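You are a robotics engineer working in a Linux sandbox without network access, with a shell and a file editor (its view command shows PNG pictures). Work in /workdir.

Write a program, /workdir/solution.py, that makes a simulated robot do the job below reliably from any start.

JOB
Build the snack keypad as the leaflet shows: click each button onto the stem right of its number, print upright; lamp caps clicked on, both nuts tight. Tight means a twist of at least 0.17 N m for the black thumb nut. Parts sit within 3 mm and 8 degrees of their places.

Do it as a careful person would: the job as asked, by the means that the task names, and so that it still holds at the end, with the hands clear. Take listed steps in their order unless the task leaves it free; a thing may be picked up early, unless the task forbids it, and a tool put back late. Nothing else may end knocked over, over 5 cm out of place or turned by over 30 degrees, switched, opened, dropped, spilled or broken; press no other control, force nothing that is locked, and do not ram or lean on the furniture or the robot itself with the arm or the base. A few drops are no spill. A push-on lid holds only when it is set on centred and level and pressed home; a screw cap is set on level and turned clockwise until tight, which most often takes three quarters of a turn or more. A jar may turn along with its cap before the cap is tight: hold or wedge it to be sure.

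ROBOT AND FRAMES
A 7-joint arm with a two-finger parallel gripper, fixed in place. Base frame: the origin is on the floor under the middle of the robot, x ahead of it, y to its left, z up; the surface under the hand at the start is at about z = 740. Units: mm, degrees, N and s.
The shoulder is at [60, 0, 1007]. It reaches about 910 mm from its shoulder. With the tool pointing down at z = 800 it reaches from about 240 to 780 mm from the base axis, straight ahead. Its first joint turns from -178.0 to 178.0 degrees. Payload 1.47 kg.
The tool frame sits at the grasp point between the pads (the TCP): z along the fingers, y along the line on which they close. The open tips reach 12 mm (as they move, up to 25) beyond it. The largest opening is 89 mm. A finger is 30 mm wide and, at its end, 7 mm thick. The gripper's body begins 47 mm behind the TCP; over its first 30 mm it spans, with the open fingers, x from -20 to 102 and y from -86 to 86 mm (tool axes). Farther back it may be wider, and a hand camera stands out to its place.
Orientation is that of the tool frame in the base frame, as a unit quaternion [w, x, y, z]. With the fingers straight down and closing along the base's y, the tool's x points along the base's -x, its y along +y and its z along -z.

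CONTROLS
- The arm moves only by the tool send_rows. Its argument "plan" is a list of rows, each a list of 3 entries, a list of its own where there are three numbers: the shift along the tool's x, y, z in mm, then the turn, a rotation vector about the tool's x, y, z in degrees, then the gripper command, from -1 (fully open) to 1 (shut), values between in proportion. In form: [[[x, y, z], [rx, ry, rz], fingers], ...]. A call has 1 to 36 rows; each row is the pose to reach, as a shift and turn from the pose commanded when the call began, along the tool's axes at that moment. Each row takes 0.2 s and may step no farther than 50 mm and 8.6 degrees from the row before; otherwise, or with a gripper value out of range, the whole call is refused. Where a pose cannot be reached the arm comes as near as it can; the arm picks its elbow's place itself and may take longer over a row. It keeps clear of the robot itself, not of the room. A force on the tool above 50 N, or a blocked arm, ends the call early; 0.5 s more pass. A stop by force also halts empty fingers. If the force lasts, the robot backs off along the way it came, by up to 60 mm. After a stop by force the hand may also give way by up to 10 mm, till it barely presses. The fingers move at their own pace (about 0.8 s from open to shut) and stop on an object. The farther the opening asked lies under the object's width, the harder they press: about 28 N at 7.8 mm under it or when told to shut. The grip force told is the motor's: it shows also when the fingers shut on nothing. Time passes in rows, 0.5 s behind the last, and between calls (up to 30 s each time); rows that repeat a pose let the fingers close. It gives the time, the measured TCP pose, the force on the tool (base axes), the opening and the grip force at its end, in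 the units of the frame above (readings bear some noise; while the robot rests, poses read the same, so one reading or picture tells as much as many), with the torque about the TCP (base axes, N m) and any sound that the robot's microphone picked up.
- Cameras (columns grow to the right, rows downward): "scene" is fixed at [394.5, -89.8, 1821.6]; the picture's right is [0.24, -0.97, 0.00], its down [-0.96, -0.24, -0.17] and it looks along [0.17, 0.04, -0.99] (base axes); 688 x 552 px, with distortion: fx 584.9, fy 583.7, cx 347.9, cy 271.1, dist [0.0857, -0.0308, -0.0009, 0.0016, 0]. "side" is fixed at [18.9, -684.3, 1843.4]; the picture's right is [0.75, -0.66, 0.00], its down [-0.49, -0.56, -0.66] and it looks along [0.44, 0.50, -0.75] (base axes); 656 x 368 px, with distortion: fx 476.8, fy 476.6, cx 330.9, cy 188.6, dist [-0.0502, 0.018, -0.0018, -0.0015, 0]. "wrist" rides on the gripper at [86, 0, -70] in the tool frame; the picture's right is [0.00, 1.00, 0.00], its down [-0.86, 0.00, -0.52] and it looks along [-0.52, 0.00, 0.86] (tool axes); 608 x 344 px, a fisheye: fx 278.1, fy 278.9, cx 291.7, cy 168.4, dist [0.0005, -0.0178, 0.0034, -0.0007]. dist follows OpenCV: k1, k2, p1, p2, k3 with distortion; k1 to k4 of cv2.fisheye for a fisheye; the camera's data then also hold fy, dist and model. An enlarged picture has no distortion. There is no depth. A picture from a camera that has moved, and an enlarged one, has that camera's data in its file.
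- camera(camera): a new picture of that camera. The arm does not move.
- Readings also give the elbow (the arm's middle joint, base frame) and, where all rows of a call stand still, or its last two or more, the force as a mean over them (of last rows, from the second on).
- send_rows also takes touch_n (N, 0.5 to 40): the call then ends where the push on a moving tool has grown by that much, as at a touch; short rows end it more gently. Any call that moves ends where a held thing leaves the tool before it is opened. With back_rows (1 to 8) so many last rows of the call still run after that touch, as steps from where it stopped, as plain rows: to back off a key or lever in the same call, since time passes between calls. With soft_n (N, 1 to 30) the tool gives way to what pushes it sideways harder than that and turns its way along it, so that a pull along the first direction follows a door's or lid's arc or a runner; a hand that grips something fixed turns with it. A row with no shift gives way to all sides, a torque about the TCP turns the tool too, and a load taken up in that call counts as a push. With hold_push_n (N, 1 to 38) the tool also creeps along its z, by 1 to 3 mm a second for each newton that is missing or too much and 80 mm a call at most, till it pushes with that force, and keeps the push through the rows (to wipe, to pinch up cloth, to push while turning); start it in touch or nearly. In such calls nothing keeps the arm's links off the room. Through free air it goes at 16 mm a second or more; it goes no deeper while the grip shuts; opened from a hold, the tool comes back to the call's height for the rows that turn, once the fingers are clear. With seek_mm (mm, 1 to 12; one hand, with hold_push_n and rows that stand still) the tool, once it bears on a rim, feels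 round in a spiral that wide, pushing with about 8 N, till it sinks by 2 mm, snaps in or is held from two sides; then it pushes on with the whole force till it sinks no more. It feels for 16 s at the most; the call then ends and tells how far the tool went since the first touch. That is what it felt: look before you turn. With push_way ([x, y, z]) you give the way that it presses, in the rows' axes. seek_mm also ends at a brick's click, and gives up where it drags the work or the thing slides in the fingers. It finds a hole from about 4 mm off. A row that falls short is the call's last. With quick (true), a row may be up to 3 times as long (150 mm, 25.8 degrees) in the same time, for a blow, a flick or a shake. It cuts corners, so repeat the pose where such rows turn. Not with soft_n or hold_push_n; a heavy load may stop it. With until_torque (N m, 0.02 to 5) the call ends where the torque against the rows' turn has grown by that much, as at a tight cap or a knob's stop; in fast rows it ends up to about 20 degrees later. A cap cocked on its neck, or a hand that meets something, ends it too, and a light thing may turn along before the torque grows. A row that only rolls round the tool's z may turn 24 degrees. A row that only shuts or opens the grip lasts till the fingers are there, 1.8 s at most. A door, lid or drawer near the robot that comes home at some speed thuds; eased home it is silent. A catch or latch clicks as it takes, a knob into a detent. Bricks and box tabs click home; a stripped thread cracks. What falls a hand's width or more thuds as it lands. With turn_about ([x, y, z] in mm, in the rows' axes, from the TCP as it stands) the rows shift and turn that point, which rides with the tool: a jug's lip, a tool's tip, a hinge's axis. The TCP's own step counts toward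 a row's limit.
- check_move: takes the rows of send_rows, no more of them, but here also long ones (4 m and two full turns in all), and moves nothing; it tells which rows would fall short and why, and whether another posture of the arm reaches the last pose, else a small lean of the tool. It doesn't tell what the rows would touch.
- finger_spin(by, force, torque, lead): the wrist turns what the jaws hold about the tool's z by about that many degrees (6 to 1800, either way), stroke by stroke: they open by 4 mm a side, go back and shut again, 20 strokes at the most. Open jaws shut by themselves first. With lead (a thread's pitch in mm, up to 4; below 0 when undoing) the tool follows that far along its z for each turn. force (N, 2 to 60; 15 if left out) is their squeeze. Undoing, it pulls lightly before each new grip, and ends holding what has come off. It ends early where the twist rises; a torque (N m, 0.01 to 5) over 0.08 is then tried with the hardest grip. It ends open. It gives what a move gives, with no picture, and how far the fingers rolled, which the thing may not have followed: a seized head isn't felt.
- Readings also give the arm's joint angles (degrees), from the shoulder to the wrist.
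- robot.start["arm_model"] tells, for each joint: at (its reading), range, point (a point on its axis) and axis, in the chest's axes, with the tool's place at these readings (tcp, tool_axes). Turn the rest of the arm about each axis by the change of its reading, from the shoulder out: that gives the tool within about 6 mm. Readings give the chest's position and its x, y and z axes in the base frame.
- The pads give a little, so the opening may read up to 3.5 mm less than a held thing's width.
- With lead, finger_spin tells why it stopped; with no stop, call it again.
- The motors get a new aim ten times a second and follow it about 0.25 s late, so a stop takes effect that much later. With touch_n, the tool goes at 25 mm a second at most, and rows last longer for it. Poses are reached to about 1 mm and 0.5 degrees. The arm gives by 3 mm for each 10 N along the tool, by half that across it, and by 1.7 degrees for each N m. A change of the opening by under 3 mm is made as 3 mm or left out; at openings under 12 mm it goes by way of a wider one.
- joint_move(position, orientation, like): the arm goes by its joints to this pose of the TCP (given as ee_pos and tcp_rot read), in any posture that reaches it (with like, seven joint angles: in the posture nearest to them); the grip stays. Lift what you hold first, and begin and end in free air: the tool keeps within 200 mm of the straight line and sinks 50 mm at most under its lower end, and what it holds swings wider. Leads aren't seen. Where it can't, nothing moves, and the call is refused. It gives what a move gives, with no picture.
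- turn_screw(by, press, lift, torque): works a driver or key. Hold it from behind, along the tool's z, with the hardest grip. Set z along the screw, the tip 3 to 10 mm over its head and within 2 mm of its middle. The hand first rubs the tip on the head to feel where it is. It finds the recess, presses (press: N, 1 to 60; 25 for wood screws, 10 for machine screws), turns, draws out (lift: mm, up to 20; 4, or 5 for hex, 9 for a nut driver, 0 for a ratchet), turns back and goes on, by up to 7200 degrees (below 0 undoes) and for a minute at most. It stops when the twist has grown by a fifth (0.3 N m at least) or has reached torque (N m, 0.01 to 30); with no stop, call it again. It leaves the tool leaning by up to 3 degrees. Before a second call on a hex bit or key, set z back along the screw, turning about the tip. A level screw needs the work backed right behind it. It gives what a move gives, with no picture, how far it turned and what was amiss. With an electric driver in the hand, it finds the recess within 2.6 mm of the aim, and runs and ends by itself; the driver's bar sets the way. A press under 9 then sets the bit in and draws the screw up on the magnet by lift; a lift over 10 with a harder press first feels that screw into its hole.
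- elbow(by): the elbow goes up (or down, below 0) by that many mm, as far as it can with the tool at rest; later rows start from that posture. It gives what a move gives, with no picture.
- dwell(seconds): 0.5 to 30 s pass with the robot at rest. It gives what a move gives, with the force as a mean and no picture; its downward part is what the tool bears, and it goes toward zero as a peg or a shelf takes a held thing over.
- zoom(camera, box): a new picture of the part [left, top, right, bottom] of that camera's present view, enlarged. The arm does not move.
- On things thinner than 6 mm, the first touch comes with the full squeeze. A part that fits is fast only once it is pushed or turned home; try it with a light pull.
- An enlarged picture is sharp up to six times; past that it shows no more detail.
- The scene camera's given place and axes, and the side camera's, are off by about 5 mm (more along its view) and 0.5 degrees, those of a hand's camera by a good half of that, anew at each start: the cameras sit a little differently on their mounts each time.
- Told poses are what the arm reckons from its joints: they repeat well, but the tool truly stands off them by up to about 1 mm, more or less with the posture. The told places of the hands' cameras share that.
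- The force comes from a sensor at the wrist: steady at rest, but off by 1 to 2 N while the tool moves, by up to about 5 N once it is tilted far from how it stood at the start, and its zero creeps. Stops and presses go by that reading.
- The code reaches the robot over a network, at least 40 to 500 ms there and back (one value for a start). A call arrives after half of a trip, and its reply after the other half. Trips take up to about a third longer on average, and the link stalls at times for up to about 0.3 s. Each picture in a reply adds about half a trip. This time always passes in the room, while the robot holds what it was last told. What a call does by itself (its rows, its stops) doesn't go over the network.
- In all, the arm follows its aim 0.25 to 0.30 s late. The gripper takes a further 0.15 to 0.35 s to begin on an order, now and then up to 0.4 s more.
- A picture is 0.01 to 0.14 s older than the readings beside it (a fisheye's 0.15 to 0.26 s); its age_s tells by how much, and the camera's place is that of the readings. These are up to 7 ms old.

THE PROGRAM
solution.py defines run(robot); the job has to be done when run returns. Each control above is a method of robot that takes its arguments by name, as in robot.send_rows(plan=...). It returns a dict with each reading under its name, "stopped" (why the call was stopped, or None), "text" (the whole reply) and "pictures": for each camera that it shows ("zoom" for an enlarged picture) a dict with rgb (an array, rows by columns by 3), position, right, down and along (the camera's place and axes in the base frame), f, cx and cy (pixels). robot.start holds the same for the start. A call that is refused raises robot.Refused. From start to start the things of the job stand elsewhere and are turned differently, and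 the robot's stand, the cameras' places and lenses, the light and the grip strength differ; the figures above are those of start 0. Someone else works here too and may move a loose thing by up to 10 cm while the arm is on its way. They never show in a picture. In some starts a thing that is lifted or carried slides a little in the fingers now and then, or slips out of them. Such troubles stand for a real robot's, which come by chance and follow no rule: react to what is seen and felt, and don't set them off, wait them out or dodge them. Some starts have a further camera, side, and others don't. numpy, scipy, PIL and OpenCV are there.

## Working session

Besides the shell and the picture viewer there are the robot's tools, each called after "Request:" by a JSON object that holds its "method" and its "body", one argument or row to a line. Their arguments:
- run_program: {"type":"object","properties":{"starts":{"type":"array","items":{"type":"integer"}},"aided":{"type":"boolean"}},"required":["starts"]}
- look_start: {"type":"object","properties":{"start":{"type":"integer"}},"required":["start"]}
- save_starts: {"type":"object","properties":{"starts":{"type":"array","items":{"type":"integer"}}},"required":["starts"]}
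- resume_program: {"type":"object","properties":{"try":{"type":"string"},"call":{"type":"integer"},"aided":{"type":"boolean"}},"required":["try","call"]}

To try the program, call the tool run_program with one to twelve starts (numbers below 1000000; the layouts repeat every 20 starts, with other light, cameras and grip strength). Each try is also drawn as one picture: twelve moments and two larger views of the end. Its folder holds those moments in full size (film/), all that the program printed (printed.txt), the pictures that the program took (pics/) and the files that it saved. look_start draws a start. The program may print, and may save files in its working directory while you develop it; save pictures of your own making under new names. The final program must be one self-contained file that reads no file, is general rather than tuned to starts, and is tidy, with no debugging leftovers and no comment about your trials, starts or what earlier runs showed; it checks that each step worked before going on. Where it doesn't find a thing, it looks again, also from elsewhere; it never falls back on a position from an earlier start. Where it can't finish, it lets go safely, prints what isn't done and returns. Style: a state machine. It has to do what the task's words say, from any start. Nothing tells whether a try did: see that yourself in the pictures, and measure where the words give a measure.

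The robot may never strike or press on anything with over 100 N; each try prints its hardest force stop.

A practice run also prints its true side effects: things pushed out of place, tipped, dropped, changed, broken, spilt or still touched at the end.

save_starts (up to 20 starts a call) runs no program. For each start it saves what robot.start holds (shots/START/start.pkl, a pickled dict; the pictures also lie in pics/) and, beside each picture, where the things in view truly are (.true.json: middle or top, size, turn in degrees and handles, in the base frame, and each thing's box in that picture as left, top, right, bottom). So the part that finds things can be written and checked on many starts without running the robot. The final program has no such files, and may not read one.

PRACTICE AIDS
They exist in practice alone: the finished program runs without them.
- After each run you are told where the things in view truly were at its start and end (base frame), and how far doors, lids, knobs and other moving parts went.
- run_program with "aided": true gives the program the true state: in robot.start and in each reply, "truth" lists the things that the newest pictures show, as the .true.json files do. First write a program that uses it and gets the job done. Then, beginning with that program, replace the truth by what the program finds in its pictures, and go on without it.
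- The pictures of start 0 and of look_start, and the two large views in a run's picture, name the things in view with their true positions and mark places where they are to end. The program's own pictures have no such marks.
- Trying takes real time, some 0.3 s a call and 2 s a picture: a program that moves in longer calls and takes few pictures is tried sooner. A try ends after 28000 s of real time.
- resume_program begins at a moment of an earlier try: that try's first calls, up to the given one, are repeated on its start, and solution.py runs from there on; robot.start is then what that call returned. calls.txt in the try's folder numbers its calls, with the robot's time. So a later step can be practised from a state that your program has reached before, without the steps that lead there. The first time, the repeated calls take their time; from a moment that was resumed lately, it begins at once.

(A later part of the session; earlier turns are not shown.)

```bash
cd /workdir; cut -c1-200 src/26_prints.py; cat src/30_view.py src/35_parts.py src/40_calib.py
```

```text
# The outlines of the prints, as right,up corners in tenths of a mm; a slash starts a new loop.
PRINTS = {
    "1": "-8,47 -29,33 -30,18 -27,18 -11,28 -8,28 -8,-31 -10,-33 -30,-33 -31,-45 -23,-47 32,-47 33,-45 32,-33 "
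         "14,-33 12,-31 12,46 9,47",
    "2": "-19,44 -30,34 -33,25 -32,21 -16,20 -10,30 1,32 8,28 10,18 5,9 -29,-24 -34,-34 -34,-46 30,-46 30,-32 "
         "-11,-31 -8,-26 17,-5 25,6 29,19 26,34 20,42 11,46 -7,47",
    "3": "-8,47 -18,44 -25,39 -32,29 -33,22 -31,20 -16,20 -10,29 -4,32 3,31 8,27 10,21 9,14 3,9 -10,8 -12,-4 "
         "-10,-7 2,-8 8,-11 12,-17 11,-25 6,-31 -2,-32 -11,-29 -17,-19 -33,-20 -35,-24 -30,-35 -22,-43 -9,-47 "
         "7,-47 22,-41 31,-29 32,-18 29,-9 23,-3 14,1 26,11 29,19 29,27 25,37 18,43 5,47",
    "4": "5,25 5,-12 -19,-13 -18,-8 / 21,48 4,47 1,46 -37,-14 -37,-24 -35,-27 4,-27 5,-45 7,-47 23,-47 24,-28 "
         "35,-27 37,-24 36,-14 25,-13 24,-11 24,46",
    "5": "-28,45 -31,-4 -17,-5 -8,1 1,2 7,-1 11,-5 13,-18 10,-27 2,-33 -9,-32 -19,-22 -33,-24 -32,-30 -25,-39 "
         "-16,-44 0,-46 13,-43 21,-38 28,-28 30,-18 29,-3 21,9 12,14 -1,15 -14,10 -14,30 -11,34 23,34 24,36 24,45",
    "6": "27,-27 27,-44 43,-44 43,-27 / -22,1 -15,0 -11,-2 -7,-7 -5,-14 -8,-27 -12,-31 -17,-33 -27,-30 -31,-26 "
         "-33,-18 -31,-5 / -22,46 -35,41 -45,30 -50,15 -51,-7 -48,-25 -42,-36 -31,-44 -17,-46 -4,-43 5,-36 10,-27 "
         "11,-15 8,1 3,7 -4,11 -20,12 -34,5 -33,19 -26,31 -15,33 -6,24 8,27 5,36 -1,42 -9,45",
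    "7": "29,45 -32,45 -32,34 -30,33 10,33 13,31 -4,4 -12,-12 -18,-32 -18,-46 -1,-45 1,-28 7,-8 30,33",
    "8": "-8,-5 5,-5 12,-12 12,-26 6,-34 -7,-35 -14,-29 -16,-22 -15,-13 / -6,34 4,34 10,28 10,15 4,8 -6,7 -13,14 "
         "-14,27 -11,32 / -11,45 -23,40 -31,29 -31,20 -30,13 -25,7 -17,1 -26,-4 -30,-9 -33,-17 -32,-28 -27,-38 "
         "-18,-44 -5,-46 12,-45 24,-38 30,-27 30,-18 28,-9 23,-3 14,1 26,13 28,20 27,30 23,37 15,43 2,46",
    "9": "27,-27 26,-44 43,-45 43,-27 / -24,33 -18,33 -13,30 -7,19 -9,6 -18,-1 -25,0 -30,2 -35,11 -33,26 -30,30 / "
         "-24,46 -38,43 -47,35 -52,21 -51,7 -45,-5 -34,-12 -19,-12 -7,-5 -6,-11 -8,-22 -11,-28 -19,-33 -29,-32 "
         "-36,-25 -48,-26 -50,-28 -45,-37 -39,-43 -28,-46 -19,-46 -6,-42 5,-30 10,-14 11,11 7,28 2,37 -7,44",
    "10": "29,29 35,28 39,24 42,7 40,-19 36,-25 31,-27 24,-26 21,-23 18,-5 20,22 24,27 / -24,38 -37,38 -55,26 "
          "-54,17 -40,26 -37,24 -36,-12 -37,-26 -55,-28 -55,-37 -7,-37 -5,-36 -6,-28 -20,-28 -23,-26 / 27,39 15,36 "
          "8,26 5,13 4,-7 7,-22 13,-32 21,-37 34,-38 43,-35 51,-26 55,-12 55,9 53,22 48,32 40,38",
    "11": "26,38 7,25 8,17 22,25 26,24 26,-25 23,-28 7,-28 7,-37 56,-37 56,-28 42,-28 39,-25 39,37 / -37,38 -54,27 "
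          "-55,18 -52,17 -40,25 -37,24 -36,-25 -39,-28 -55,-28 -55,-36 -54,-37 -6,-37 -6,-28 -20,-28 -23,-25 -23,37",
    "12": "-37,36 -55,23 -54,16 -40,24 -37,23 -37,-27 -39,-29 -55,-30 -55,-37 -53,-39 -7,-39 -5,-34 -6,-30 -20,-29 "
          "-23,-27 -23,35 / 16,35 8,28 5,18 17,17 22,25 32,27 39,23 41,15 35,4 7,-22 4,-29 4,-38 55,-38 54,-28 "
          "24,-28 21,-26 23,-22 50,4 54,13 52,27 47,33 38,37 27,37",
    "C": "-14,46 -31,37 -40,24 -44,4 -41,-20 -34,-33 -19,-44 -4,-47 19,-45 35,-35 41,-26 42,-20 26,-15 20,-24 "
         "12,-30 1,-32 -11,-29 -19,-22 -23,-12 -24,2 -23,14 -15,27 -3,32 6,32 15,29 25,17 39,20 41,24 34,36 22,44 "
         "8,47",
}


# ---------------------------------------------------------------- pictures

def ramp(value, low, high):
    return np.clip((value - low) / (high - low), 0, 1)


def tones_of(rgb):
    """Log brightness, red against blue, and green against both."""
    r, g, b = np.moveaxis(np.log(rgb.astype(np.float32) + 5), -1, 0)
    return np.dstack([(r + 2 * g + b) / 4, r - b, g - (r + b) / 2])


def colour_share(tones, colour):
    """How much each pixel looks like a colour of the kit, from 0 to 1, in balanced tones."""
    light, warm, green = np.moveaxis(tones, -1, 0)
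    plain = ramp(abs(green), 0.25, 0.12)
    if colour == "red":
        return ramp(green, -0.08, -0.3) * ramp(warm, 0.1, 0.4)
    if colour == "green":
        return ramp(green, 0.13, 0.35) * ramp(warm, 0.9, 0.6)
    if colour == "yellow":
        return ramp(green, 0.15, 0.35) * ramp(warm, 0.6, 1.0)
    if colour == "blue":
        return ramp(warm, -0.45, -0.75)
    grey = ramp(warm, -0.22, -0.08) * ramp(warm, 0.52, 0.36)
    if colour == "white":
        return plain * grey * ramp(light, -0.4, -0.15)
    return plain * ramp(light - 0.35 * grey, -0.55, -0.85) * ramp(warm, -0.75, -0.55)


class View:
    """An enlarged picture, which is that of a pinhole camera."""

    def __init__(self, picture, cast=(0, 0)):
        self.camera = Pose(np.array(picture["position"], float),
                           np.column_stack([picture["right"], picture["down"], picture["along"]]))
        self.focal, self.middle = picture["f"], np.array([picture["cx"], picture["cy"]])
        self.rgb = picture["rgb"]
        self.tones = tones_of(cv2.GaussianBlur(self.rgb.astype(np.float32), (0, 0), 0.8))
        self.exposure = float(np.percentile(self.tones[::4, ::4, 0], 60))
        self.tones -= np.float32([self.exposure, *cast])
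        self.hidden = np.zeros(self.rgb.shape[:2], np.uint8)

    def hide(self, spheres):
        """Marks what the robot's own body covers."""
        for *middle, radius in spheres:
            if self.camera.local(middle)[2] > radius + 30:
                size = (radius + 4) / self.pixel_size(middle)
                cv2.circle(self.hidden, np.round(self.project(middle)).astype(int), int(size), 1, -1)

    def seen_from(self, frame):
        """The same view with its camera placed in another frame."""
        view = copy.copy(self)
        view.camera = frame.inverse() @ self.camera
        return view

    def project(self, points):
        local = self.camera.local(points)
        return local[..., :2] / np.maximum(local[..., 2:], 1) * self.focal + self.middle

    def shows(self, points, margin=0):
        pixels = self.project(points)
        return np.all((pixels >= margin) & (pixels <= np.array(self.rgb.shape[1::-1]) - 1 - margin), axis=-1)

    def sample(self, points, image=None):
        """The tones (or another image of this view) at a two-dimensional array of points."""
        pixels = self.project(points).astype(np.float32)
        return cv2.remap(self.tones if image is None else image, pixels[..., 0], pixels[..., 1],
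                         cv2.INTER_LINEAR, borderMode=cv2.BORDER_REPLICATE)

    def pixel_size(self, point):
        return self.camera.local(point)[2] / self.focal

    def at_height(self, points, z):
        """Where the lines of sight through points pass a height."""
        sight = points - self.camera.at
        return self.camera.at + sight * (z - self.camera.at[2]) / sight[..., 2:]


def sheet(pose, half_x, half_y, step):
    """A grid of points in the x-y plane of a pose; rows run along its x, columns along its y."""
    x, y = np.meshgrid(*[np.arange(-round(h / step), round(h / step) + 1) * step for h in (half_x, half_y)],
                       indexing="ij")
    return pose.place(np.dstack([x, y, np.zeros_like(x)]))


def contrast(view, points, step, outline, colour):
    """The change of tone over a step to both sides of each point; a colour's end counts most."""
    inner, outer = view.sample(points - step), view.sample(points + step)
    change = np.linalg.norm((outer - inner) * np.float32([1, 1, 1.5]), axis=-1)
    if colour is None:
        return change
    ends = np.maximum(colour_share(inner, colour) - colour_share(outer, colour), 0)
    return np.minimum(change, 0.3) + 0.6 * ends * outline


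def slide_shape(view, shape, guess, reach, colour=None, ways=(EX, EY), step=1.0):
    """Tries a shape on a grid of shifts and gives the pose whose edges fit best, and how well."""
    points, across, outline = shape.edges_seen(guess, view.camera.at)
    keep = slice(None, None, 1 + len(points) // 400)
    grid = np.arange(-reach, reach + step / 2, step)
    shifts = np.array(list(itertools.product(grid, grid))) @ np.array(ways)
    tried = points[keep] + shifts[:, None]
    marks = np.minimum(contrast(view, tried, across[keep] * step, outline[keep], colour), 0.8)
    marks = np.mean(marks * view.shows(tried), axis=1)
    return guess.shifted(shifts[marks.argmax()]), float(marks.max())


def find_edges(view, points, across, outline, reach, colour):
    """How far across each point the picture's edge lies, and how clear it is from 0 to 1."""
    offsets = np.linspace(-2.5, 2.5, 21) * reach
    step = across[:, None] * max(reach / 4, 1.2 * view.pixel_size(points.mean(axis=0)))
    strength = contrast(view, points[:, None] + across[:, None] * offsets[:, None], step,
                        outline[:, None], colour if reach > 0.3 else None)
    weight = strength ** 3 * np.exp(-0.5 * (offsets / reach) ** 2) + 1e-9
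    peak = weight.max(axis=1) ** (1 / 3)
    return weight @ offsets / weight.sum(axis=1), peak ** 2 / (peak ** 2 + 0.12 ** 2)


def fit_shape(views, shape, guess, spread, colour=None, reaches=(1.5, 1, 0.6, 0.4, 0.25, 0.2)):
    """Moves a shape until its edges lie on those of the pictures; gives the pose and a score to 1.

    spread is how far the guess may be off: three shifts and three turns in the base's axes.
    """
    pose, moved = guess, np.zeros(6)
    prior = np.diag(1 / np.square(np.r_[spread[:3], np.radians(spread[3:])]))
    score = 0.0
    for reach in np.repeat(reaches, 2):
        normal, pull, marks = prior.copy(), -prior @ moved, []
        for view in views:
            points, across, outline = shape.edges_seen(pose, view.camera.at)
            free = view.shows(points, 2)
            if free.sum() < 8:
                continue
            points, across, outline = points[free], across[free], outline[free]
            offset, clear = find_edges(view, points, across, outline, reach, colour)
            blur = max(reach, view.pixel_size(pose.at))
            weight = clear / (1 + (offset / blur) ** 2) / (3 * blur) ** 2
            slopes = np.hstack([across, np.cross(points - pose.at, across)])
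            normal += slopes.T @ (slopes * weight[:, None])
            pull += slopes.T @ (weight * offset)
            marks.append(np.mean(clear * np.exp(-(offset / blur) ** 2)))
        step = np.linalg.solve(normal, pull)
        moved += step
        pose = Pose(pose.at + step[:3], turn(np.degrees(step[3:])) @ pose.rot)
        score = float(np.mean(marks)) if marks else 0.0
    return pose, score


# ---------------------------------------------------------------- finding and reading parts

def print_pattern(name, angle, step, size):
    """A print turned by an angle, laid out like a sheet(), with no mean and unit length."""
    loops = []
    for loop in PRINTS[name].split("/"):
        right, up = np.array([corner.split(",") for corner in loop.split()], float).T / 10
        x, y, _ = turn(UP * angle) @ np.array([up, -right, 0 * up])
        loops.append(np.round((np.column_stack([y, x]) / step + size // 2) * 16).astype(np.int32))
    pattern = cv2.fillPoly(np.zeros((size, size), np.uint8), loops, 255, cv2.LINE_AA, 4).astype(np.float32)
    disc = np.hypot(*(np.indices(pattern.shape) - size // 2)) <= size // 2
    pattern = (pattern - pattern[disc].mean()) * disc
    return pattern / np.linalg.norm(pattern)


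def read_print(view, pose, colour):
    """A button's name and its pose turned to match the print, or None where no print is made out."""
    step, size = 0.12, 127
    face = view.sample(sheet(pose @ Pose(UP * 9.7), 8.8, 8.8, step), view.rgb.astype(np.float32).mean(axis=2))
    disc = np.hypot(*(np.indices(face.shape) - len(face) // 2)) <= len(face) // 2
    face = (face - np.median(face[disc])) * disc * (1 if colour in ("red", "blue") else -1)
    face = (face / (np.linalg.norm(face[disc] - face[disc].mean()) + 1e-6)).astype(np.float32)

    def rate(name, angle):
        return cv2.matchTemplate(face, print_pattern(name, angle, step, size), cv2.TM_CCORR).max(), name, angle

    names = [name for name in PRINTS if COLOURS[name] == colour]
    rough = sorted((rate(name, angle) for name in names for angle in range(0, 360, 8)), reverse=True)
    score, name, angle = max(rate(name, angle + d) for _, name, angle in rough[:4] for d in np.arange(-4, 4.1, 0.5))
    return (name, pose @ Pose(np.zeros(3), turn(UP * angle))) if score > 0.72 else None


def toward(axis, rot=np.eye(3)):
    """An orientation turned the shortest way until its z lies along an axis."""
    hinge = np.cross(rot[:, 2], axis)
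    hinge = unit(hinge) if np.linalg.norm(hinge) > 1e-6 else rot[:, 0]
    return turn(hinge * angle_between(rot[:, 2], axis)) @ rot


def agreement(views, kind, pose, colour):
    """How well a part at a pose explains the pictures: its colour ends at its outline, its creases show."""
    marks = []
    for view in views:
        points, across, outline = kind.shape.edges_seen(pose, view.camera.at)
        edge = contrast(view, points[:, None], across[:, None] * 0.6, True, colour)[:, 0]
        offset, clear = find_edges(view, points, across, outline, 0.25, None)
        sharp = clear * np.exp(-(offset / 0.3) ** 2)
        marks.append(np.mean((0.7 * np.minimum(edge, 0.8) + 0.4 * sharp)[outline])
                     + 0.3 * np.sum(sharp[~outline] - 0.3) / outline.sum())
    return float(np.mean(marks))


def rough_poses(view, kinds, colour, near):
    """The likeliest ways in which a part rests near a point, judged from one view from above."""
    axes = [UP] + [level(a) for a in range(0, 360, 15)] + [level(a) * 0.45 + UP for a in range(0, 360, 45)]
    tried = [(*slide_shape(view, kind.shape, Pose(near, toward(axis)), 6, colour), kind)
             for kind in kinds for axis in axes]
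    return [(kind, pose) for pose, _, kind in sorted(tried, key=lambda t: -t[1])[:5]]


def locate(views, guesses, colour, settled):
    """The kind and pose that fit the views best, and their agreement. The first view is from above.

    settled gives the nearest pose in which a part rests flat on a floor, which is the likelier one.
    """
    found = []
    for (kind, guess), flip in itertools.product(guesses, (0, 180)):
        pose = guess @ Pose(np.zeros(3), turn(EX * flip))
        pose, _ = fit_shape(views[:1], kind.shape, pose, (2, 2, 0.5, 5, 5, 8), colour, (1, 0.6, 0.4))
        ways = unit(pose.at - views[0].camera.at) * 1.5, unit(np.cross(pose.at - views[1].camera.at, UP)) / 5
        pose, _ = slide_shape(views[1], kind.shape, pose, 8, colour, ways)
        pose, _ = fit_shape(views, kind.shape, pose, (2, 2, 3, 8, 8, 8), colour)
        found.append((agreement(views, kind, pose, colour) - 0.1 - 0.2 * (pose.lean > 150), kind, pose))
        flat = settled(kind, pose)
        if flat:
            free, _ = fit_shape(views, kind.shape, flat, (1.5, 1.5, 0.25, 0.01, 0.01, 3), colour, (0.6, 0.4, 0.25))
            found.append((agreement(views, kind, free, colour), kind, Pose(np.r_[free.at[:2], flat.at[2]], free.rot)))
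    score, kind, pose = max(found, key=lambda f: f[0])
    return kind, pose, score


class Map:
    """Pictures laid flat on one height, a mm to a cell; rows run along x and columns along y."""

    def __init__(self, views, middle, half_x, half_y):
        self.views, self.points = views, sheet(Pose(np.array(middle, float)), half_x, half_y, 1.0)
        self.tones = np.zeros(self.points.shape, np.float32)
        self.covered = np.zeros(self.points.shape[:2], bool)
        for view in views:
            shown = view.shows(self.points, 2) & (view.sample(self.points, view.hidden) == 0)
            self.tones[shown] = view.sample(self.points)[shown] + [view.exposure - views[0].exposure, 0, 0]
            self.covered |= shown

    def shows_around(self, point):
        cell = np.round(self.views[0].at_height(point, self.points[0, 0, 2]) - self.points[0, 0])[:2].astype(int)
        return bool(np.all(cell >= 14) and self.covered[cell[0] - 14:, cell[1] - 14:][:29, :29].sum() == 29 * 29)

    def mask(self, colour):
        return (colour_share(self.tones, colour) > 0.5) & self.covered

    def patches(self, mask, close=5, thin=7):
        """The cells of each solid patch of a mask, largest first."""
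        mask = mask.astype(np.uint8)
        for operation, size in ((cv2.MORPH_CLOSE, close), (cv2.MORPH_OPEN, thin)):
            mask = cv2.morphologyEx(mask, operation, cv2.getStructuringElement(cv2.MORPH_ELLIPSE, (size, size)))
        cells = ndimage.value_indices(ndimage.label(mask)[0], ignore_value=0)
        return sorted(cells.values(), key=lambda c: -len(c[0]))

    def rectangle(self, cells, z):
        """The pose and half sizes of the rectangle round a patch that lies at height z; y is its long way."""
        points = self.views[0].at_height(self.points[cells], z)
        (x, y), sides, angle = cv2.minAreaRect(points[:, :2].astype(np.float32))
        yaw = (angle + (90 if sides[0] > sides[1] else 0) + 90) % 180 - 90
        return Pose(np.array([x, y, z]), turn(UP * yaw)), np.sort(sides) / 2

    def mat_cells(self):
        _, warm, green = np.moveaxis(self.tones, -1, 0)
        patches = self.patches((warm > -0.6) & (warm < -0.02) & (abs(green) < 0.15) & self.covered, 3, 15)
        return patches[0] if patches and len(patches[0][0]) > 3000 else None

    def balance(self, cells):
        """Takes out the camera's colour cast, judged by cells of the mat, and gives it."""
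        cast = np.median(self.tones[cells], axis=0)[1:] - MAT_TONES
        for tones in (self.tones, *[view.tones for view in self.views]):
            tones[..., 1:] -= cast
        return cast

    def best_view(self, point):
        return min(self.views, key=lambda v: np.linalg.norm(v.project(point) - np.array(v.rgb.shape[1::-1]) / 2))

    def panel(self, colour, shape, z, allowed=True):
        """The pose of the board or the plate, found by its colour, size and edges; or None."""
        for cells in self.patches(self.mask(colour) & allowed, 9, 9)[:4]:
            pose, half = self.rectangle(cells, z)
            if np.all(abs(half - PLATE_HALF) < 22):
                view = self.best_view(pose.at)
                turned = [pose @ Pose(np.zeros(3), turn(UP * a)) for a in (0, 180)]
                pose, _ = max((slide_shape(view, shape, p, 16) for p in turned), key=lambda t: t[1])
                return fit_shape(self.views, shape, pose, (3, 3, 0.01, 0.01, 0.01, 3), reaches=(2, 1, 0.6))[0]
        return None

    def clutter(self, allowed):
        """The cells of each large thing that is neither table nor mat."""
        odd = np.any([self.mask(colour) for colour in set(COLOURS.values())], axis=0)
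        return [cells for cells in self.patches(odd & allowed, 9, 31) if len(cells[0]) > 2500]

    def spots(self, allowed, colours):
        """The colour and place of each patch of a part's size, clearest first."""
        disc = cv2.getStructuringElement(cv2.MORPH_ELLIPSE, (19, 19)).astype(np.float32)
        peaks = []
        for colour in sorted(colours):
            share = (colour_share(self.tones, colour) * (self.covered & allowed)).astype(np.float32)
            inside = cv2.GaussianBlur(cv2.filter2D(share, -1, disc / disc.sum()), (0, 0), 2)
            smooth = np.pad(cv2.blur(share, (7, 7)), 24)
            for cell in np.argwhere((inside > 0.25) & (inside == cv2.dilate(inside, np.uint8(disc)))):
                ring = np.array([smooth[tuple(cell + 24 + np.int32(level(a)[:2] * 23))] for a in range(0, 360, 20)])
                clear = inside[tuple(cell)] - ring.mean() - 0.7 * np.minimum(ring[:9], ring[9:]).max()
                peaks.append((clear * (0.7 if colour in ("white", "black") else 1), colour, self.points[tuple(cell)]))
        spots = []
        for clear, colour, point in sorted(peaks, key=lambda p: -p[0]):
            if clear > 0.36 and all(np.linalg.norm(point - other) > 19 for _, other in spots):
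                spots.append((colour, point))
        return spots


# ---------------------------------------------------------------- finding the board

def calibrate(views, board):
    """Finds the board and the error of the wrist camera's mount from views of the bare board."""
    marks = np.array([(x, y, BASE_TOP) for x, y in SEATS.values()])
    sightings = []
    for view in views:
        seen, _ = slide_shape(view, BOARD, board, 17)
        seen, score = fit_shape([view], BOARD, seen, (3, 3, 5, 1, 1, 2))
        sightings.append((view.camera, view.camera.local(seen.place(marks))))

    def unpack(x):
        return Pose(x[:3], turn(x[3:6])), Pose(board.at + x[6:9], turn(UP * x[9]) @ board.rot)

    def misses(x):
        fix, pose = unpack(x)
        gaps = [np.cross(unit(seen), (camera @ fix).local(pose.place(marks))) for camera, seen in sightings]
        return np.r_[np.ravel(gaps), x[:3] / 10, x[3:6], x[8] * 2]

    result = least_squares(misses, np.zeros(10), loss="soft_l1", f_scale=0.5)
    return *unpack(result.x), float(np.sqrt(np.mean(result.fun[:-7] ** 2) * 3))
```

```bash
cd /workdir; cat src/50_bench.py src/60_arm.py
```

```text
# ---------------------------------------------------------------- what is in the way

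PAD_HALF = 15.0
TIP = 25.3  # how far the fingertips reach beyond the TCP when they hold a part


def tip_reach(opening):
    return float(np.interp(opening, (22, 36, 64, 89), (TIP, 24.5, 20.5, 12)))


@functools.lru_cache
def hand_spheres(opening):
    """The hand as rows of x, y, z and radius in the tool's frame."""
    tip, inner = tip_reach(opening), opening / 2
    knuckles = [(0, y, z, 15) for y, z in np.linspace((inner + 8, tip - 42), (max(54, inner + 33), -38), 4)]
    half = np.array([
        *itertools.product(np.linspace(-PAD_HALF, PAD_HALF, 7), (inner, inner + 7), tip - np.r_[0, 6, 12, 20, 30], [0]),
        *itertools.product((-9, -3, 3, 9), [inner + 14], tip - np.r_[12, 20, 28], [0]),
        *knuckles,
        *itertools.product((-22, 0, 22), (12, 38), (-62, -88), [22]),
        *itertools.product((55, 84), [18], [-88], [20]),
        (104, 22, -88, 14), (98, 22, -74, 9), (-46, 18, -104, 24), (0, 0, -135, 52), (0, 0, -190, 55), (0, 0, -250, 62)])
    return np.vstack([half, half * [1, -1, 1, 1]])


def spheres_at(pose, spheres):
    return np.column_stack([pose.place(spheres[:, :3]), spheres[:, 3]])


def prism(middle, top, half=(0, 0), radius=0.0, yaw=0.0):
    """An upright solid with a rounded rectangle for its outline."""
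    return [middle[0], middle[1], top, half[0], half[1], radius, np.radians(yaw)]


def gap(spheres, prisms):
    """The least distance between spheres and prisms; below 0 where they overlap."""
    if not len(prisms):
        return np.inf
    x, y, top, half_x, half_y, radius, yaw = np.array(prisms).T
    dx, dy, above = spheres[:, :1] - x, spheres[:, 1:2] - y, spheres[:, 2:3] - top
    u, v = abs(dx * np.cos(yaw) + dy * np.sin(yaw)) - half_x, abs(dy * np.cos(yaw) - dx * np.sin(yaw)) - half_y
    aside = np.hypot(np.maximum(u, 0), np.maximum(v, 0)) + np.minimum(np.maximum(u, v), 0) - radius
    apart = np.where((aside > 0) & (above > 0), np.hypot(aside, above), np.maximum(aside, above))
    return float(np.min(apart - spheres[:, 3:]))


class Space:
    """The floors and things round the hand, and the leaflet that leans back behind the mat."""

    def __init__(self, floors, things, leaflet_foot):
        self.floors, self.things, self.leaflet_foot = np.array(floors), np.array(things), leaflet_foot

    def room(self, spheres, over_floor=1.0):
        """How far spheres stay from all things; below 0 if they come too near a floor."""
        if gap(spheres, self.floors) < over_floor:
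            return -1.0
        leaflet = self.leaflet_foot.local(spheres[:, :3]) @ unit(np.array([-1, 0, 0.36])) - spheres[:, 3]
        return min(gap(spheres, self.things), leaflet.min())

    def hand_room(self, pose, *openings):
        return min(self.room(spheres_at(pose, hand_spheres(round(opening)))) for opening in openings)


@dataclass(eq=False)
class Part:
    """A loose part. Its kind and a button's label are known once it was seen from close by."""
    colour: str
    pose: Pose
    kind: Kind = None
    label: str = None

    def outline(self):
        if self.kind is None:
            return prism(self.pose.at, self.pose.at[2] + 14, radius=16)
        steep, radius = abs(self.pose.axis[2]), self.kind.radius
        half = self.kind.half * np.hypot(*self.pose.axis[:2]), radius * (1 - steep)
        return prism(self.pose.at, self.pose.at[2] + self.kind.height(self.pose.axis), half, radius * steep,
                     bearing(self.pose.axis))

    def could_be(self, name):
        return self.colour == COLOURS[name] and self.kind in (None, KINDS[name]) and self.label in (None, name)


class Bench:
    """What is known of the places of all things."""

    def __init__(self, board, mat, mat_half):
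        self.board, self.mat, self.mat_half = board, mat, mat_half
        self.plate = None
        self.parts, self.fitted, self.clutter, self.rails, self.false_spots = [], [], [], [], []

    def height(self, over_board):
        return self.board.at[2] + over_board

    def seat(self, name):
        """The pose of a part once it is fitted."""
        if name == "plate":
            return self.board @ Pose(UP * PLATE_TOP)
        foot = (*STUDS[name], PLATE_TOP) if name in STUDS else (*SEATS[name], SEATED_FOOT)
        return self.board @ Pose(foot + UP * KINDS[name].half)

    def floors(self):
        panels = [prism(p.at, p.at[2], PLATE_HALF, yaw=p.yaw) for p in (self.board, self.plate) if p]
        return [prism(self.mat.at, self.height(TABLE_TOP), radius=1e4),
                prism(self.mat.at, self.height(MAT_TOP), self.mat_half, 1.0, self.mat.yaw), *panels]

    def floors_near(self, point, within=0.0):
        """The heights of the floors under a point or that close beside it, lowest first."""
        return sorted(floor[2] for floor in self.floors() if gap(np.array([[*point[:2], 0, 0]]), [floor]) < within)

    def space(self, without=None, seat=None):
        """What is in the hand's way, but for the part that it handles and the seat that it is for."""
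        def on_board(x, y, top, half=(0, 0), radius=0.0):
            return prism(self.board.place((x, y, 0)), self.height(top), half, radius, self.board.yaw)

        things = [part.outline() for part in self.parts if part is not without] + self.clutter + self.rails
        for side in (-1, 1):
            things += [on_board(side * 73, 0, WALL_TOP, (2, 115)), on_board(0, side * 113, WALL_TOP, (75, 2))]
        for name, (x, y) in {**SEATS, **STUDS}.items():
            if name in self.fitted:
                things.append(Part(COLOURS[name], self.seat(name), KINDS[name]).outline())
            elif name != seat:
                things.append(on_board(x, y, STUD_TOP if name in STUDS else STEM_TOP, radius=6))
        if self.plate and seat != "plate":
            handle = self.plate.place((*HANDLE, HANDLE_TOP))
            things.append(prism(handle, handle[2], HANDLE_HALF, yaw=self.plate.yaw))
        return Space(self.floors(), things, self.mat @ Pose(EX * (self.mat_half[0] + 10)))

    def settled(self, kind, pose):
        """The pose next to a measured one in which a part stands or lies flat on a floor, or None."""
        for axis, limit in ((UP, 12), (-UP, 12), (level(bearing(pose.axis)), 7)):
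            if angle_between(axis, pose.axis) < limit:
                z = min(np.add(self.floors_near(pose.at, 5), kind.height(axis)), key=lambda z: abs(z - pose.at[2]))
                return Pose(np.array([*pose.at[:2], z]), toward(axis, pose.rot))
        return None

    def free_spots(self, part):
        """Level places well away from all other things, nearest to the part and the board first."""
        space = self.space(without=part)
        grid = sheet(self.mat @ Pose(EX * -70), self.mat_half[0] + 20, self.mat_half[1] - 60, 20).reshape(-1, 3)
        spots = [np.array([*point[:2], self.floors_near(point)[-1]]) for point in grid
                 if self.floors_near(point, 45) == self.floors_near(point, -45)
                 and gap(np.array([[*point[:2], 0, 0]]), space.things) > 55]
        return sorted((spot for spot in spots if spot[2] < self.height(MAT_TOP + 1)),
                      key=lambda spot: np.linalg.norm(spot - part.pose.at) + np.linalg.norm(spot - self.board.at))

    def over_panel(self, chart):
        """Which cells of a map show the board or the plate."""
        over = np.zeros(chart.covered.shape, bool)
        for panel in filter(None, (self.board, self.plate)):
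            for z in (panel.at[2] + WALL_TOP, self.height(MAT_TOP)):
                over |= np.all(abs(panel.local(chart.views[0].at_height(chart.points, z))[..., :2])
                               < np.add(PLATE_HALF, 2), axis=-1)
        return over

    def on_table(self, points):
        x, y, _ = np.moveaxis(self.mat.local(points), -1, 0)
        return (x < self.mat_half[0] + 5) & (x > -self.mat_half[0] - 235) & (abs(y + 25) < self.mat_half[1] + 85)

    def note(self, chart, lost_colour=None):
        """Brings the loose parts up to date with a map; the panels are searched only for a lost colour."""
        def middle(point):
            return chart.views[0].at_height(point, self.floors_near(point)[-1] + 10)

        def beside(point, others, distance):
            return any(np.linalg.norm((point - other)[:2]) < distance for other in others)

        table = self.on_table(chart.points)
        spots = chart.spots(table & ~self.over_panel(chart), set(COLOURS.values()))
        if lost_colour:
            spots += chart.spots(table & self.over_panel(chart), [lost_colour])
        taken = [self.seat(name).at for name in self.fitted] + self.false_spots
        spots = [(colour, middle(point)) for colour, point in spots if not beside(middle(point), taken, 12)
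                 and gap(np.array([[*point[:2], 0, 0]]), self.clutter) > 0]
        for part in list(self.parts):
            same = [s for s in spots if s[0] == part.colour and beside(s[1], [part.pose.at], 9 if part.kind else 16)]
            spots = [s for s in spots if not any(s is other for other in same)]
            if same and part.kind is None:
                part.pose = Pose(same[0][1])
            elif not same and chart.shows_around(part.pose.at) and part.pose.at[2] < self.height(0):
                self.parts.remove(part)
        known = [part.pose.at for part in self.parts]
        self.parts += [Part(colour, Pose(point)) for colour, point in spots if not beside(point, known, 17)]

    def note_large_things(self, chart):
        """Finds the plate, while it is loose, and anything else that is big, in a map of the whole table."""
        if "plate" not in self.fitted:
            height = self.height(RAIL_TOP + PLATE_THICK)
            self.plate = chart.panel("white", PLATE, height, self.on_table(chart.points)) or self.plate
        near_mat = np.all(abs(self.mat.local(chart.points)[..., :2]) < self.mat_half + [0, 250], axis=-1)
        boxes = [chart.rectangle(cells, self.height(MAT_TOP))
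                 for cells in chart.clutter(near_mat & ~self.over_panel(chart))]
        self.clutter = [prism(pose.at, self.height(TABLE_TOP + 70), half, 5, pose.yaw) for pose, half in boxes]

    def note_mat_edge(self, views):
        edges = Shape(block((*-self.mat_half, TABLE_TOP - MAT_TOP), (*self.mat_half, 0), spacing=1.5))
        self.mat, _ = fit_shape(views, edges, self.mat, (3, 3, 0.01, 0.01, 0.01, 0.01), reaches=(2, 1, 0.5))


# ---------------------------------------------------------------- the arm

class Setback(Exception):
    """A step did not work; the text says what was seen or felt."""


def pose_of(reading):
    w, x, y, z = reading["tcp_rot"]
    return Pose(np.array(reading["ee_pos"], float), Rotation.from_quat([x, y, z, w]).as_matrix())


class Kinematics:
    """The arm's joints, to choose postures with the elbow up and the wrist untwisted."""

    def __init__(self, start):
        model = start["arm_model"]
        chest = Pose(np.array(start["chest position"]), np.array(start["chest axes"]).T)
        self.zero = np.array(model["at"])
        self.axes = unit(np.array(model["axis"]) @ chest.rot.T)
        self.points = chest.place(model["point"])
        self.tool = chest @ Pose(np.array(model["tcp"]), np.array(model["tool_axes"]).T)
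        self.low, self.high = (np.array(model["range"]) + [10, -10]).T
        self.low[3] = 45
        self.shoulder = self.points[1]

    def forward(self, joints):
        """The tool's pose, its shift and turn for each degree of each joint, and the joints' places."""
        link, axes, points = Pose(np.zeros(3)), [], []
        for axis, point, angle in zip(self.axes, self.points, joints - self.zero):
            axes.append(link.rot @ axis)
            points.append(link.place(point))
            rot = turn(axis * angle)
            link = link @ Pose(point - rot @ point, rot)
        tool = link @ self.tool
        return tool, np.hstack([np.radians(np.cross(axes, tool.at - points)), axes]).T, points

    def links(self, joints):
        """The arm from the shoulder to the wrist as spheres."""
        points = self.forward(joints)[2]
        middles = np.vstack([np.linspace(points[1], points[3], 6), np.linspace(points[3], points[5], 7)])
        return np.column_stack([middles, np.linspace(85, 60, len(middles))])

    def azimuth(self, point):
        return bearing(point - self.shoulder)

    def posture(self, goal):
        """Joint angles that reach a pose well inside their limits, or None."""
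        wrist = goal.at - goal.axis * 250
        azimuth = self.azimuth(wrist)
        outward = np.degrees(np.arcsin(goal.axis @ level(azimuth)))
        roll = wrap(azimuth - bearing(np.cross(UP, goal.rot[:, 1])))
        joints = np.array([azimuth, 30, 0, 95, 0, 55 - outward, np.clip(roll, -160, 160)])
        scale = np.array([1, 1, 1, 5, 5, 5])
        for _ in range(30):
            tool, slopes, _ = self.forward(joints)
            miss = np.r_[goal.at - tool.at, turn_vector(goal.rot @ tool.rot.T)] * scale
            slopes = slopes * scale[:, None]
            bounded = np.clip(joints, self.low + 1, self.high - 1)
            wanted = np.where([0, 0, 1, 0, 1, 0, 0], 0, bounded)
            urge = np.where(bounded != joints, 1, [0, 0, 3e-4, 0, 3e-4, 0, 0])
            step = np.linalg.solve(slopes.T @ slopes + np.diag(urge + 1e-4),
                                   slopes.T @ miss + urge * (wanted - joints))
            joints = joints + step / max(1, abs(step).max() / 25)
            if abs(step).max() < 0.2:
                break
        inside = np.all((joints > self.low) & (joints < self.high)) and abs(joints[[2, 4]]).max() < 70
        return joints if inside and np.linalg.norm(miss) < 1.5 else None


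class Arm:
    """Moves the hand and takes pictures. Poses are in the frame that the wrist camera tells."""

    CAMERA_AT = np.array([86.0, 0.0, -70.3])
    WIDEST = 88.8

    def __init__(self, robot):
        self.robot, self.reading = robot, robot.start
        self.joints = Kinematics(robot.start)
        self.opening = self.WIDEST
        self.offset = np.zeros(3)
        self.mount_error = Pose(np.zeros(3))
        self.casts = {"wrist": np.zeros(2), "scene": np.zeros(2)}
        self.load = np.zeros((0, 4))
        self.heard = ""
        self.lens = self.full_picture("wrist")
        self.mount = Pose(self.CAMERA_AT, pose_of(robot.start).rot.T @ View(self.lens).camera.rot)

    @property
    def pose(self):
        return pose_of(self.reading).shifted(self.offset)

    @property
    def width(self):
        return self.reading["grip_width"]

    @property
    def angles(self):
        return np.array(self.reading["joint angles"])

    def body(self):
        """The hand and what it holds as spheres in the tool's frame."""
        return np.vstack([hand_spheres(round(self.width)), self.load])

    def full_picture(self, camera):
        return self.robot.start["pictures"].get(camera) or self.robot.camera(camera=camera)["pictures"][camera]

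    def send(self, poses, **options):
        """Runs rows to the given poses; gives why they were stopped, or None."""
        start, fingers = self.pose, float(np.clip(1 - 2 * self.opening / self.WIDEST, -1, 1))
        plan = [[start.local(p.at).tolist(), turn_vector(start.rot.T @ p.rot).tolist(), fingers] for p in poses]
        self.reading = self.robot.send_rows(plan=plan, **options)
        self.heard += str(self.reading.get("heard", ""))
        return self.reading["stopped"]

    def line(self, goal, step=30.0, rest=1, **options):
        """Moves straight to a pose."""
        start = self.pose
        shift, spin = goal.at - start.at, turn_vector(goal.rot @ start.rot.T)
        count = 1 + int(max(min(np.linalg.norm(shift) / step, 30), np.linalg.norm(spin) / 7))
        path = [Pose(start.at + shift * s, turn(spin * s) @ start.rot) for s in np.arange(1, count + 1) / count]
        return self.send(path + path[-1:] * rest, **options)

    def move(self, goal, **options):
        """Moves straight to a pose through free air."""
        if self.line(goal, **options):
            raise Setback(f"a move was stopped: {self.reading['stopped']}")

    def stay(self, rows, **options):
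        return self.send([self.pose] * rows, **options)

    def lift(self, by, **options):
        self.move(self.pose.shifted(UP * by), **options)

    def grip(self, opening):
        self.opening = opening
        self.stay(3)

    def swing(self, goal, joints):
        """Moves by the joints to a pose, in a given posture; by rows on the same way if that is refused."""
        x, y, z, w = Rotation.from_matrix(goal.rot).as_quat()
        try:
            self.reading = self.robot.joint_move(position=(goal.at - self.offset).tolist(),
                                                 orientation=[w, x, y, z], like=joints.tolist())
        except self.robot.Refused:
            count = 2 + int(abs(joints - self.angles).max() / 3.5)
            path = [self.joints.forward(angles)[0] for angles in np.linspace(self.angles, joints, count)[1:]]
            path += [goal] * 3
            for first in range(0, len(path), 20):
                if self.send(path[first:first + 20]):
                    break
        if self.reading["stopped"]:
            raise Setback(f"a move was stopped: {self.reading['stopped']}")

    def look(self, point, half):
        """An enlarged wrist picture that shows so many mm to each side of a point."""
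        local = (self.pose @ self.mount @ self.mount_error).local(point)
        off_axis = np.arctan2(np.hypot(*local[:2]), local[2])
        pixel = unit(local[:2]) * off_axis * self.lens["f"] + [self.lens["cx"], self.lens["cy"]]
        radius = np.arctan(half / np.linalg.norm(local)) * self.lens["f"]
        size = np.array(self.lens["rgb"].shape[1::-1])
        radius = min(radius, size.min() / 2)
        pixel = np.clip(pixel, radius, size - radius)
        reply = self.robot.zoom(camera="wrist", box=np.r_[pixel - radius, pixel + radius].tolist())
        view = View(reply["pictures"]["zoom"], self.casts["wrist"])
        self.offset = view.camera.at - pose_of(self.reading).place(self.CAMERA_AT)
        view.camera = view.camera @ self.mount_error
        view.hide(spheres_at(self.pose, self.body()))
        return view

    def overview(self):
        """The four quarters of the scene camera's picture, enlarged."""
        height, width = self.full_picture("scene")["rgb"].shape[:2]
        views = []
        for x, y in itertools.product((0, 0.47), repeat=2):
            reply = self.robot.zoom(camera="scene", box=[x * width, y * height, (x + 0.53) * width, (y + 0.53) * height])
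            views.append(View(reply["pictures"]["zoom"], self.casts["scene"]))
            views[-1].hide(np.vstack([spheres_at(self.pose, self.body()), self.joints.links(self.angles)]))
        return views
```

```bash
cd /workdir; cat src/65_plan.py
```

```text
# ---------------------------------------------------------------- planning

HOVER = 45.0
PICK_SLACK, RELEASE_SLACK = 9.0, 5.0
LEAST_ROOM = 1.3


def hand_over(middle, heading, tilt, along, low):
    """The pose with the lowest finger corner at a height and a point so far along the pads' width."""
    rot = hand(heading, tilt)
    corner = rot @ [-PAD_HALF * np.sign(tilt), 0, TIP]
    depth = (middle[2] - along * rot[2, 0] + corner[2] - low) / rot[2, 2]
    return Pose(middle - rot @ [along, 0, depth], rot)


def bite(kind, held):
    """How many mm of a held part's straight side lie well between the pads."""
    x, _, z = held.place(np.outer(np.arange(-kind.half, kind.straight), UP)).T
    return float(np.sum(ramp(np.minimum(PAD_HALF - abs(x), TIP - z), 1, 4)))


def grip_width(kind, held):
    return 2 * (kind.half if abs(held.axis[1]) > 0.7 else kind.radius)


def setting_tilt(kind, held):
    """The tilt at which a held part is best set down, whether it then stands, and the merit of that."""
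    tilts = np.arange(-24, 63, 2)
    ups = np.column_stack([np.sin(np.radians(tilts)), 0 * tilts, -np.cos(np.radians(tilts))])
    steep = np.clip(ups @ held.axis, -1, 1)
    lean = np.degrees(np.arccos(steep))
    corners = ups @ (np.array([[-PAD_HALF, 0, TIP], [PAD_HALF, 0, TIP]]) - held.at).T
    clear = kind.half * abs(steep) + kind.radius * np.sqrt(1 - steep ** 2) + corners.min(axis=1) > 1.15
    merit = np.select([~clear, lean < 25, abs(lean - 90) < 25], [-np.inf, 20 - lean / 7, -abs(lean - 90) / 7], -np.inf)
    best = np.argmax(merit - abs(tilts) / 50)
    return tilts[best], lean[best] < 25, merit[best]


@dataclass
class Move:
    """Where the hand takes a part and where it lets go of it: on its seat, or on a free spot."""
    pick: Pose
    release: Pose
    fits: bool


class Planner:
    def __init__(self, arm, bench):
        self.arm, self.joints, self.bench = arm, arm.joints, bench

    def reaches(self, pose, space, rises=(0, HOVER)):
        for rise in rises:
            joints = self.joints.posture(pose.shifted(UP * rise))
            if joints is None or space.room(self.joints.links(joints), 10) < 10:
                return False
        return True

    def twist(self, pose):
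        """How far the wrist is turned from its middle."""
        return abs(wrap(pose.yaw - self.joints.azimuth(pose.at)))

    def fitting(self, part, name):
        """The best move that takes a standing part straight to its seat, or None."""
        if part.pose.lean > 1:
            return None
        kind, width = part.kind, 2 * part.kind.radius

        def rated(poses, space, opening):
            rooms = [space.hand_room(pose, width, opening) for pose in poses]
            return [(min(room, 4) - self.twist(pose) / 150 if room > LEAST_ROOM and self.reaches(pose, space)
                     else -np.inf, pose) for room, pose in zip(rooms, poses)]

        moves = []
        for lift in kind.lifts:
            holds = [hand_over(np.zeros(3), heading, 0, 0, lift - kind.half) for heading in range(0, 360, 6)]
            picks = rated([part.pose @ hold for hold in holds], self.bench.space(part), width + PICK_SLACK)
            releases = rated([self.bench.seat(name) @ hold for hold in holds], self.bench.space(part, name),
                             width + RELEASE_SLACK)
            pairs = zip(picks, releases) if kind is BUTTON else itertools.product(picks, releases)
            moves += [(a + b - lift, Move(pick, release, True)) for (a, pick), (b, release) in pairs]
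        merit, move = max(moves, key=lambda m: m[0])
        return move if merit > -np.inf else None

    def grasps(self, part):
        """Hand poses that would close on a part, by its sides or, where it lies, by its ends."""
        middle, steep = part.pose.at, abs(part.pose.axis[2])
        bottom = middle[2] - part.kind.height(part.pose.axis)
        if steep > 0.97:
            ways = range(0, 360, 15), (0, -8, 14, 24, 34, 44), (0, -5, -10), bottom + np.r_[4, 8]
        else:
            headings = bearing(part.pose.axis) + np.arange(0, 360, 180 if steep > 0.15 else 90)
            ways = (headings, (-26, -14, -8, 0, 14, 26, 34, 44), (-11, -10, -5, 0, 5, 10),
                    bottom + np.r_[1.3, 3, 5, 7, 9.5, 12])
        return [hand_over(middle, *way) for way in itertools.product(*ways)]

    def restaging(self, part):
        """The best move that brings a part to a free spot, standing if that can be done; or None."""
        space, kind, options = self.bench.space(part), part.kind, []
        for pick in self.grasps(part):
            held = pick.inverse() @ part.pose
            hold, width = bite(kind, held), grip_width(kind, held)
            _, stands, merit = setting_tilt(kind, held)
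            if hold > 3.5 and merit > -np.inf and (stands or part.pose.lean > 1):
                room = space.hand_room(pick, width, width + PICK_SLACK)
                if room > LEAST_ROOM:
                    options.append((merit + min(room, 4) + min(hold, 9) / 2 + pick.lean / 40
                                    - self.twist(pick) / 150, pick, held))
        for _, pick, held in sorted(options, key=lambda o: -o[0]):
            release = self.reaches(pick, space) and self.setting_down(part, held)
            if release:
                return Move(pick, release, False)
        return None

    def setting_down(self, part, held):
        """The pose at which the hand can leave a held part on a free spot, or None."""
        space, width = self.bench.space(part), grip_width(part.kind, held)
        tilt, stands, _ = setting_tilt(part.kind, held)
        for spot in self.bench.free_spots(part)[:60]:
            azimuth = self.joints.azimuth(spot)
            if not self.reaches(hand_over(spot, azimuth, 0, 0, spot[2]), space):
                continue
            for side in (70, -70, 100, -100, 35, -35) if tilt > 45 else (0, 45, -45, 90, -90, 135, -135):
                rot = hand(azimuth + side, tilt)
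                axis = rot @ held.axis
                release = Pose(spot + UP * part.kind.height(axis) - rot @ held.at, rot)
                if ((stands or abs(wrap(bearing(axis) - azimuth)) < 110)
                        and space.hand_room(release, width, width + PICK_SLACK) > 12 and self.reaches(release, space)):
                    return release
        return None

    def viewpoint(self, target, sight, distance):
        """A pose from which the wrist camera sees a target, as nearly along a line of sight as can be."""
        space, options = self.bench.space(), []
        for heading, tilt in itertools.product(range(0, 360, 15), range(-20, 61, 10)):
            rot = hand(heading, tilt)
            x, y, z = sight @ rot
            pitch, yaw = np.clip(np.arctan2(-x, z), 0.2, 0.42), np.clip(np.arcsin(y), -0.35, 0.35)
            ray = rot @ [-np.sin(pitch) * np.cos(yaw), np.sin(yaw), np.cos(pitch) * np.cos(yaw)]
            pose = Pose(target - ray * distance - rot @ Arm.CAMERA_AT, rot)
            options.append((angle_between(ray, sight) + 12 * abs(yaw) + abs(tilt - 15) / 10 + self.twist(pose) / 25
                            + abs(wrap(heading - self.arm.pose.yaw)) / 30, pose))
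        for _, pose in sorted(options, key=lambda o: o[0]):
            if space.room(spheres_at(pose, self.arm.body()), 25) > 20 and self.reaches(pose, space, [0]):
                return pose
        raise Setback("the wrist camera cannot be brought over the place")

    def raised(self, pose, rise):
        """A pose higher up and, for a great rise, drawn in toward the robot."""
        out = (pose.at - self.joints.shoulder) * [1, 1, 0]
        inward = np.clip(rise - 60, 0, max(0, np.linalg.norm(out) - 380))
        return pose.shifted(UP * rise - unit(out) * inward)

    def swing_is_clear(self, start, end):
        space, body = self.bench.space(), self.arm.body()
        return all(space.room(np.vstack([spheres_at(self.joints.forward(joints)[0], body),
                                         self.joints.links(joints)]), 30) > 18
                   for joints in np.linspace(start, end, 16))

    def travel(self, goal):
        """Takes the hand up, across and down to a pose, clear of everything."""
        for leave, rises in ((0, (0, 30)), (30, (0, 30, 60)), (40, (30, 60, 120)), (120, (60, 120, 200))):
            if leave:
                self.arm.move(self.raised(self.arm.pose, leave))
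            for rise in rises:
                over = self.raised(goal, rise)
                joints = self.joints.posture(over)
                if joints is not None and self.swing_is_clear(self.arm.angles, joints):
                    self.arm.swing(over, joints)
                    if rise:
                        self.arm.move(goal, rest=3)
                    return
        raise Setback("there is no clear way for the hand")
```

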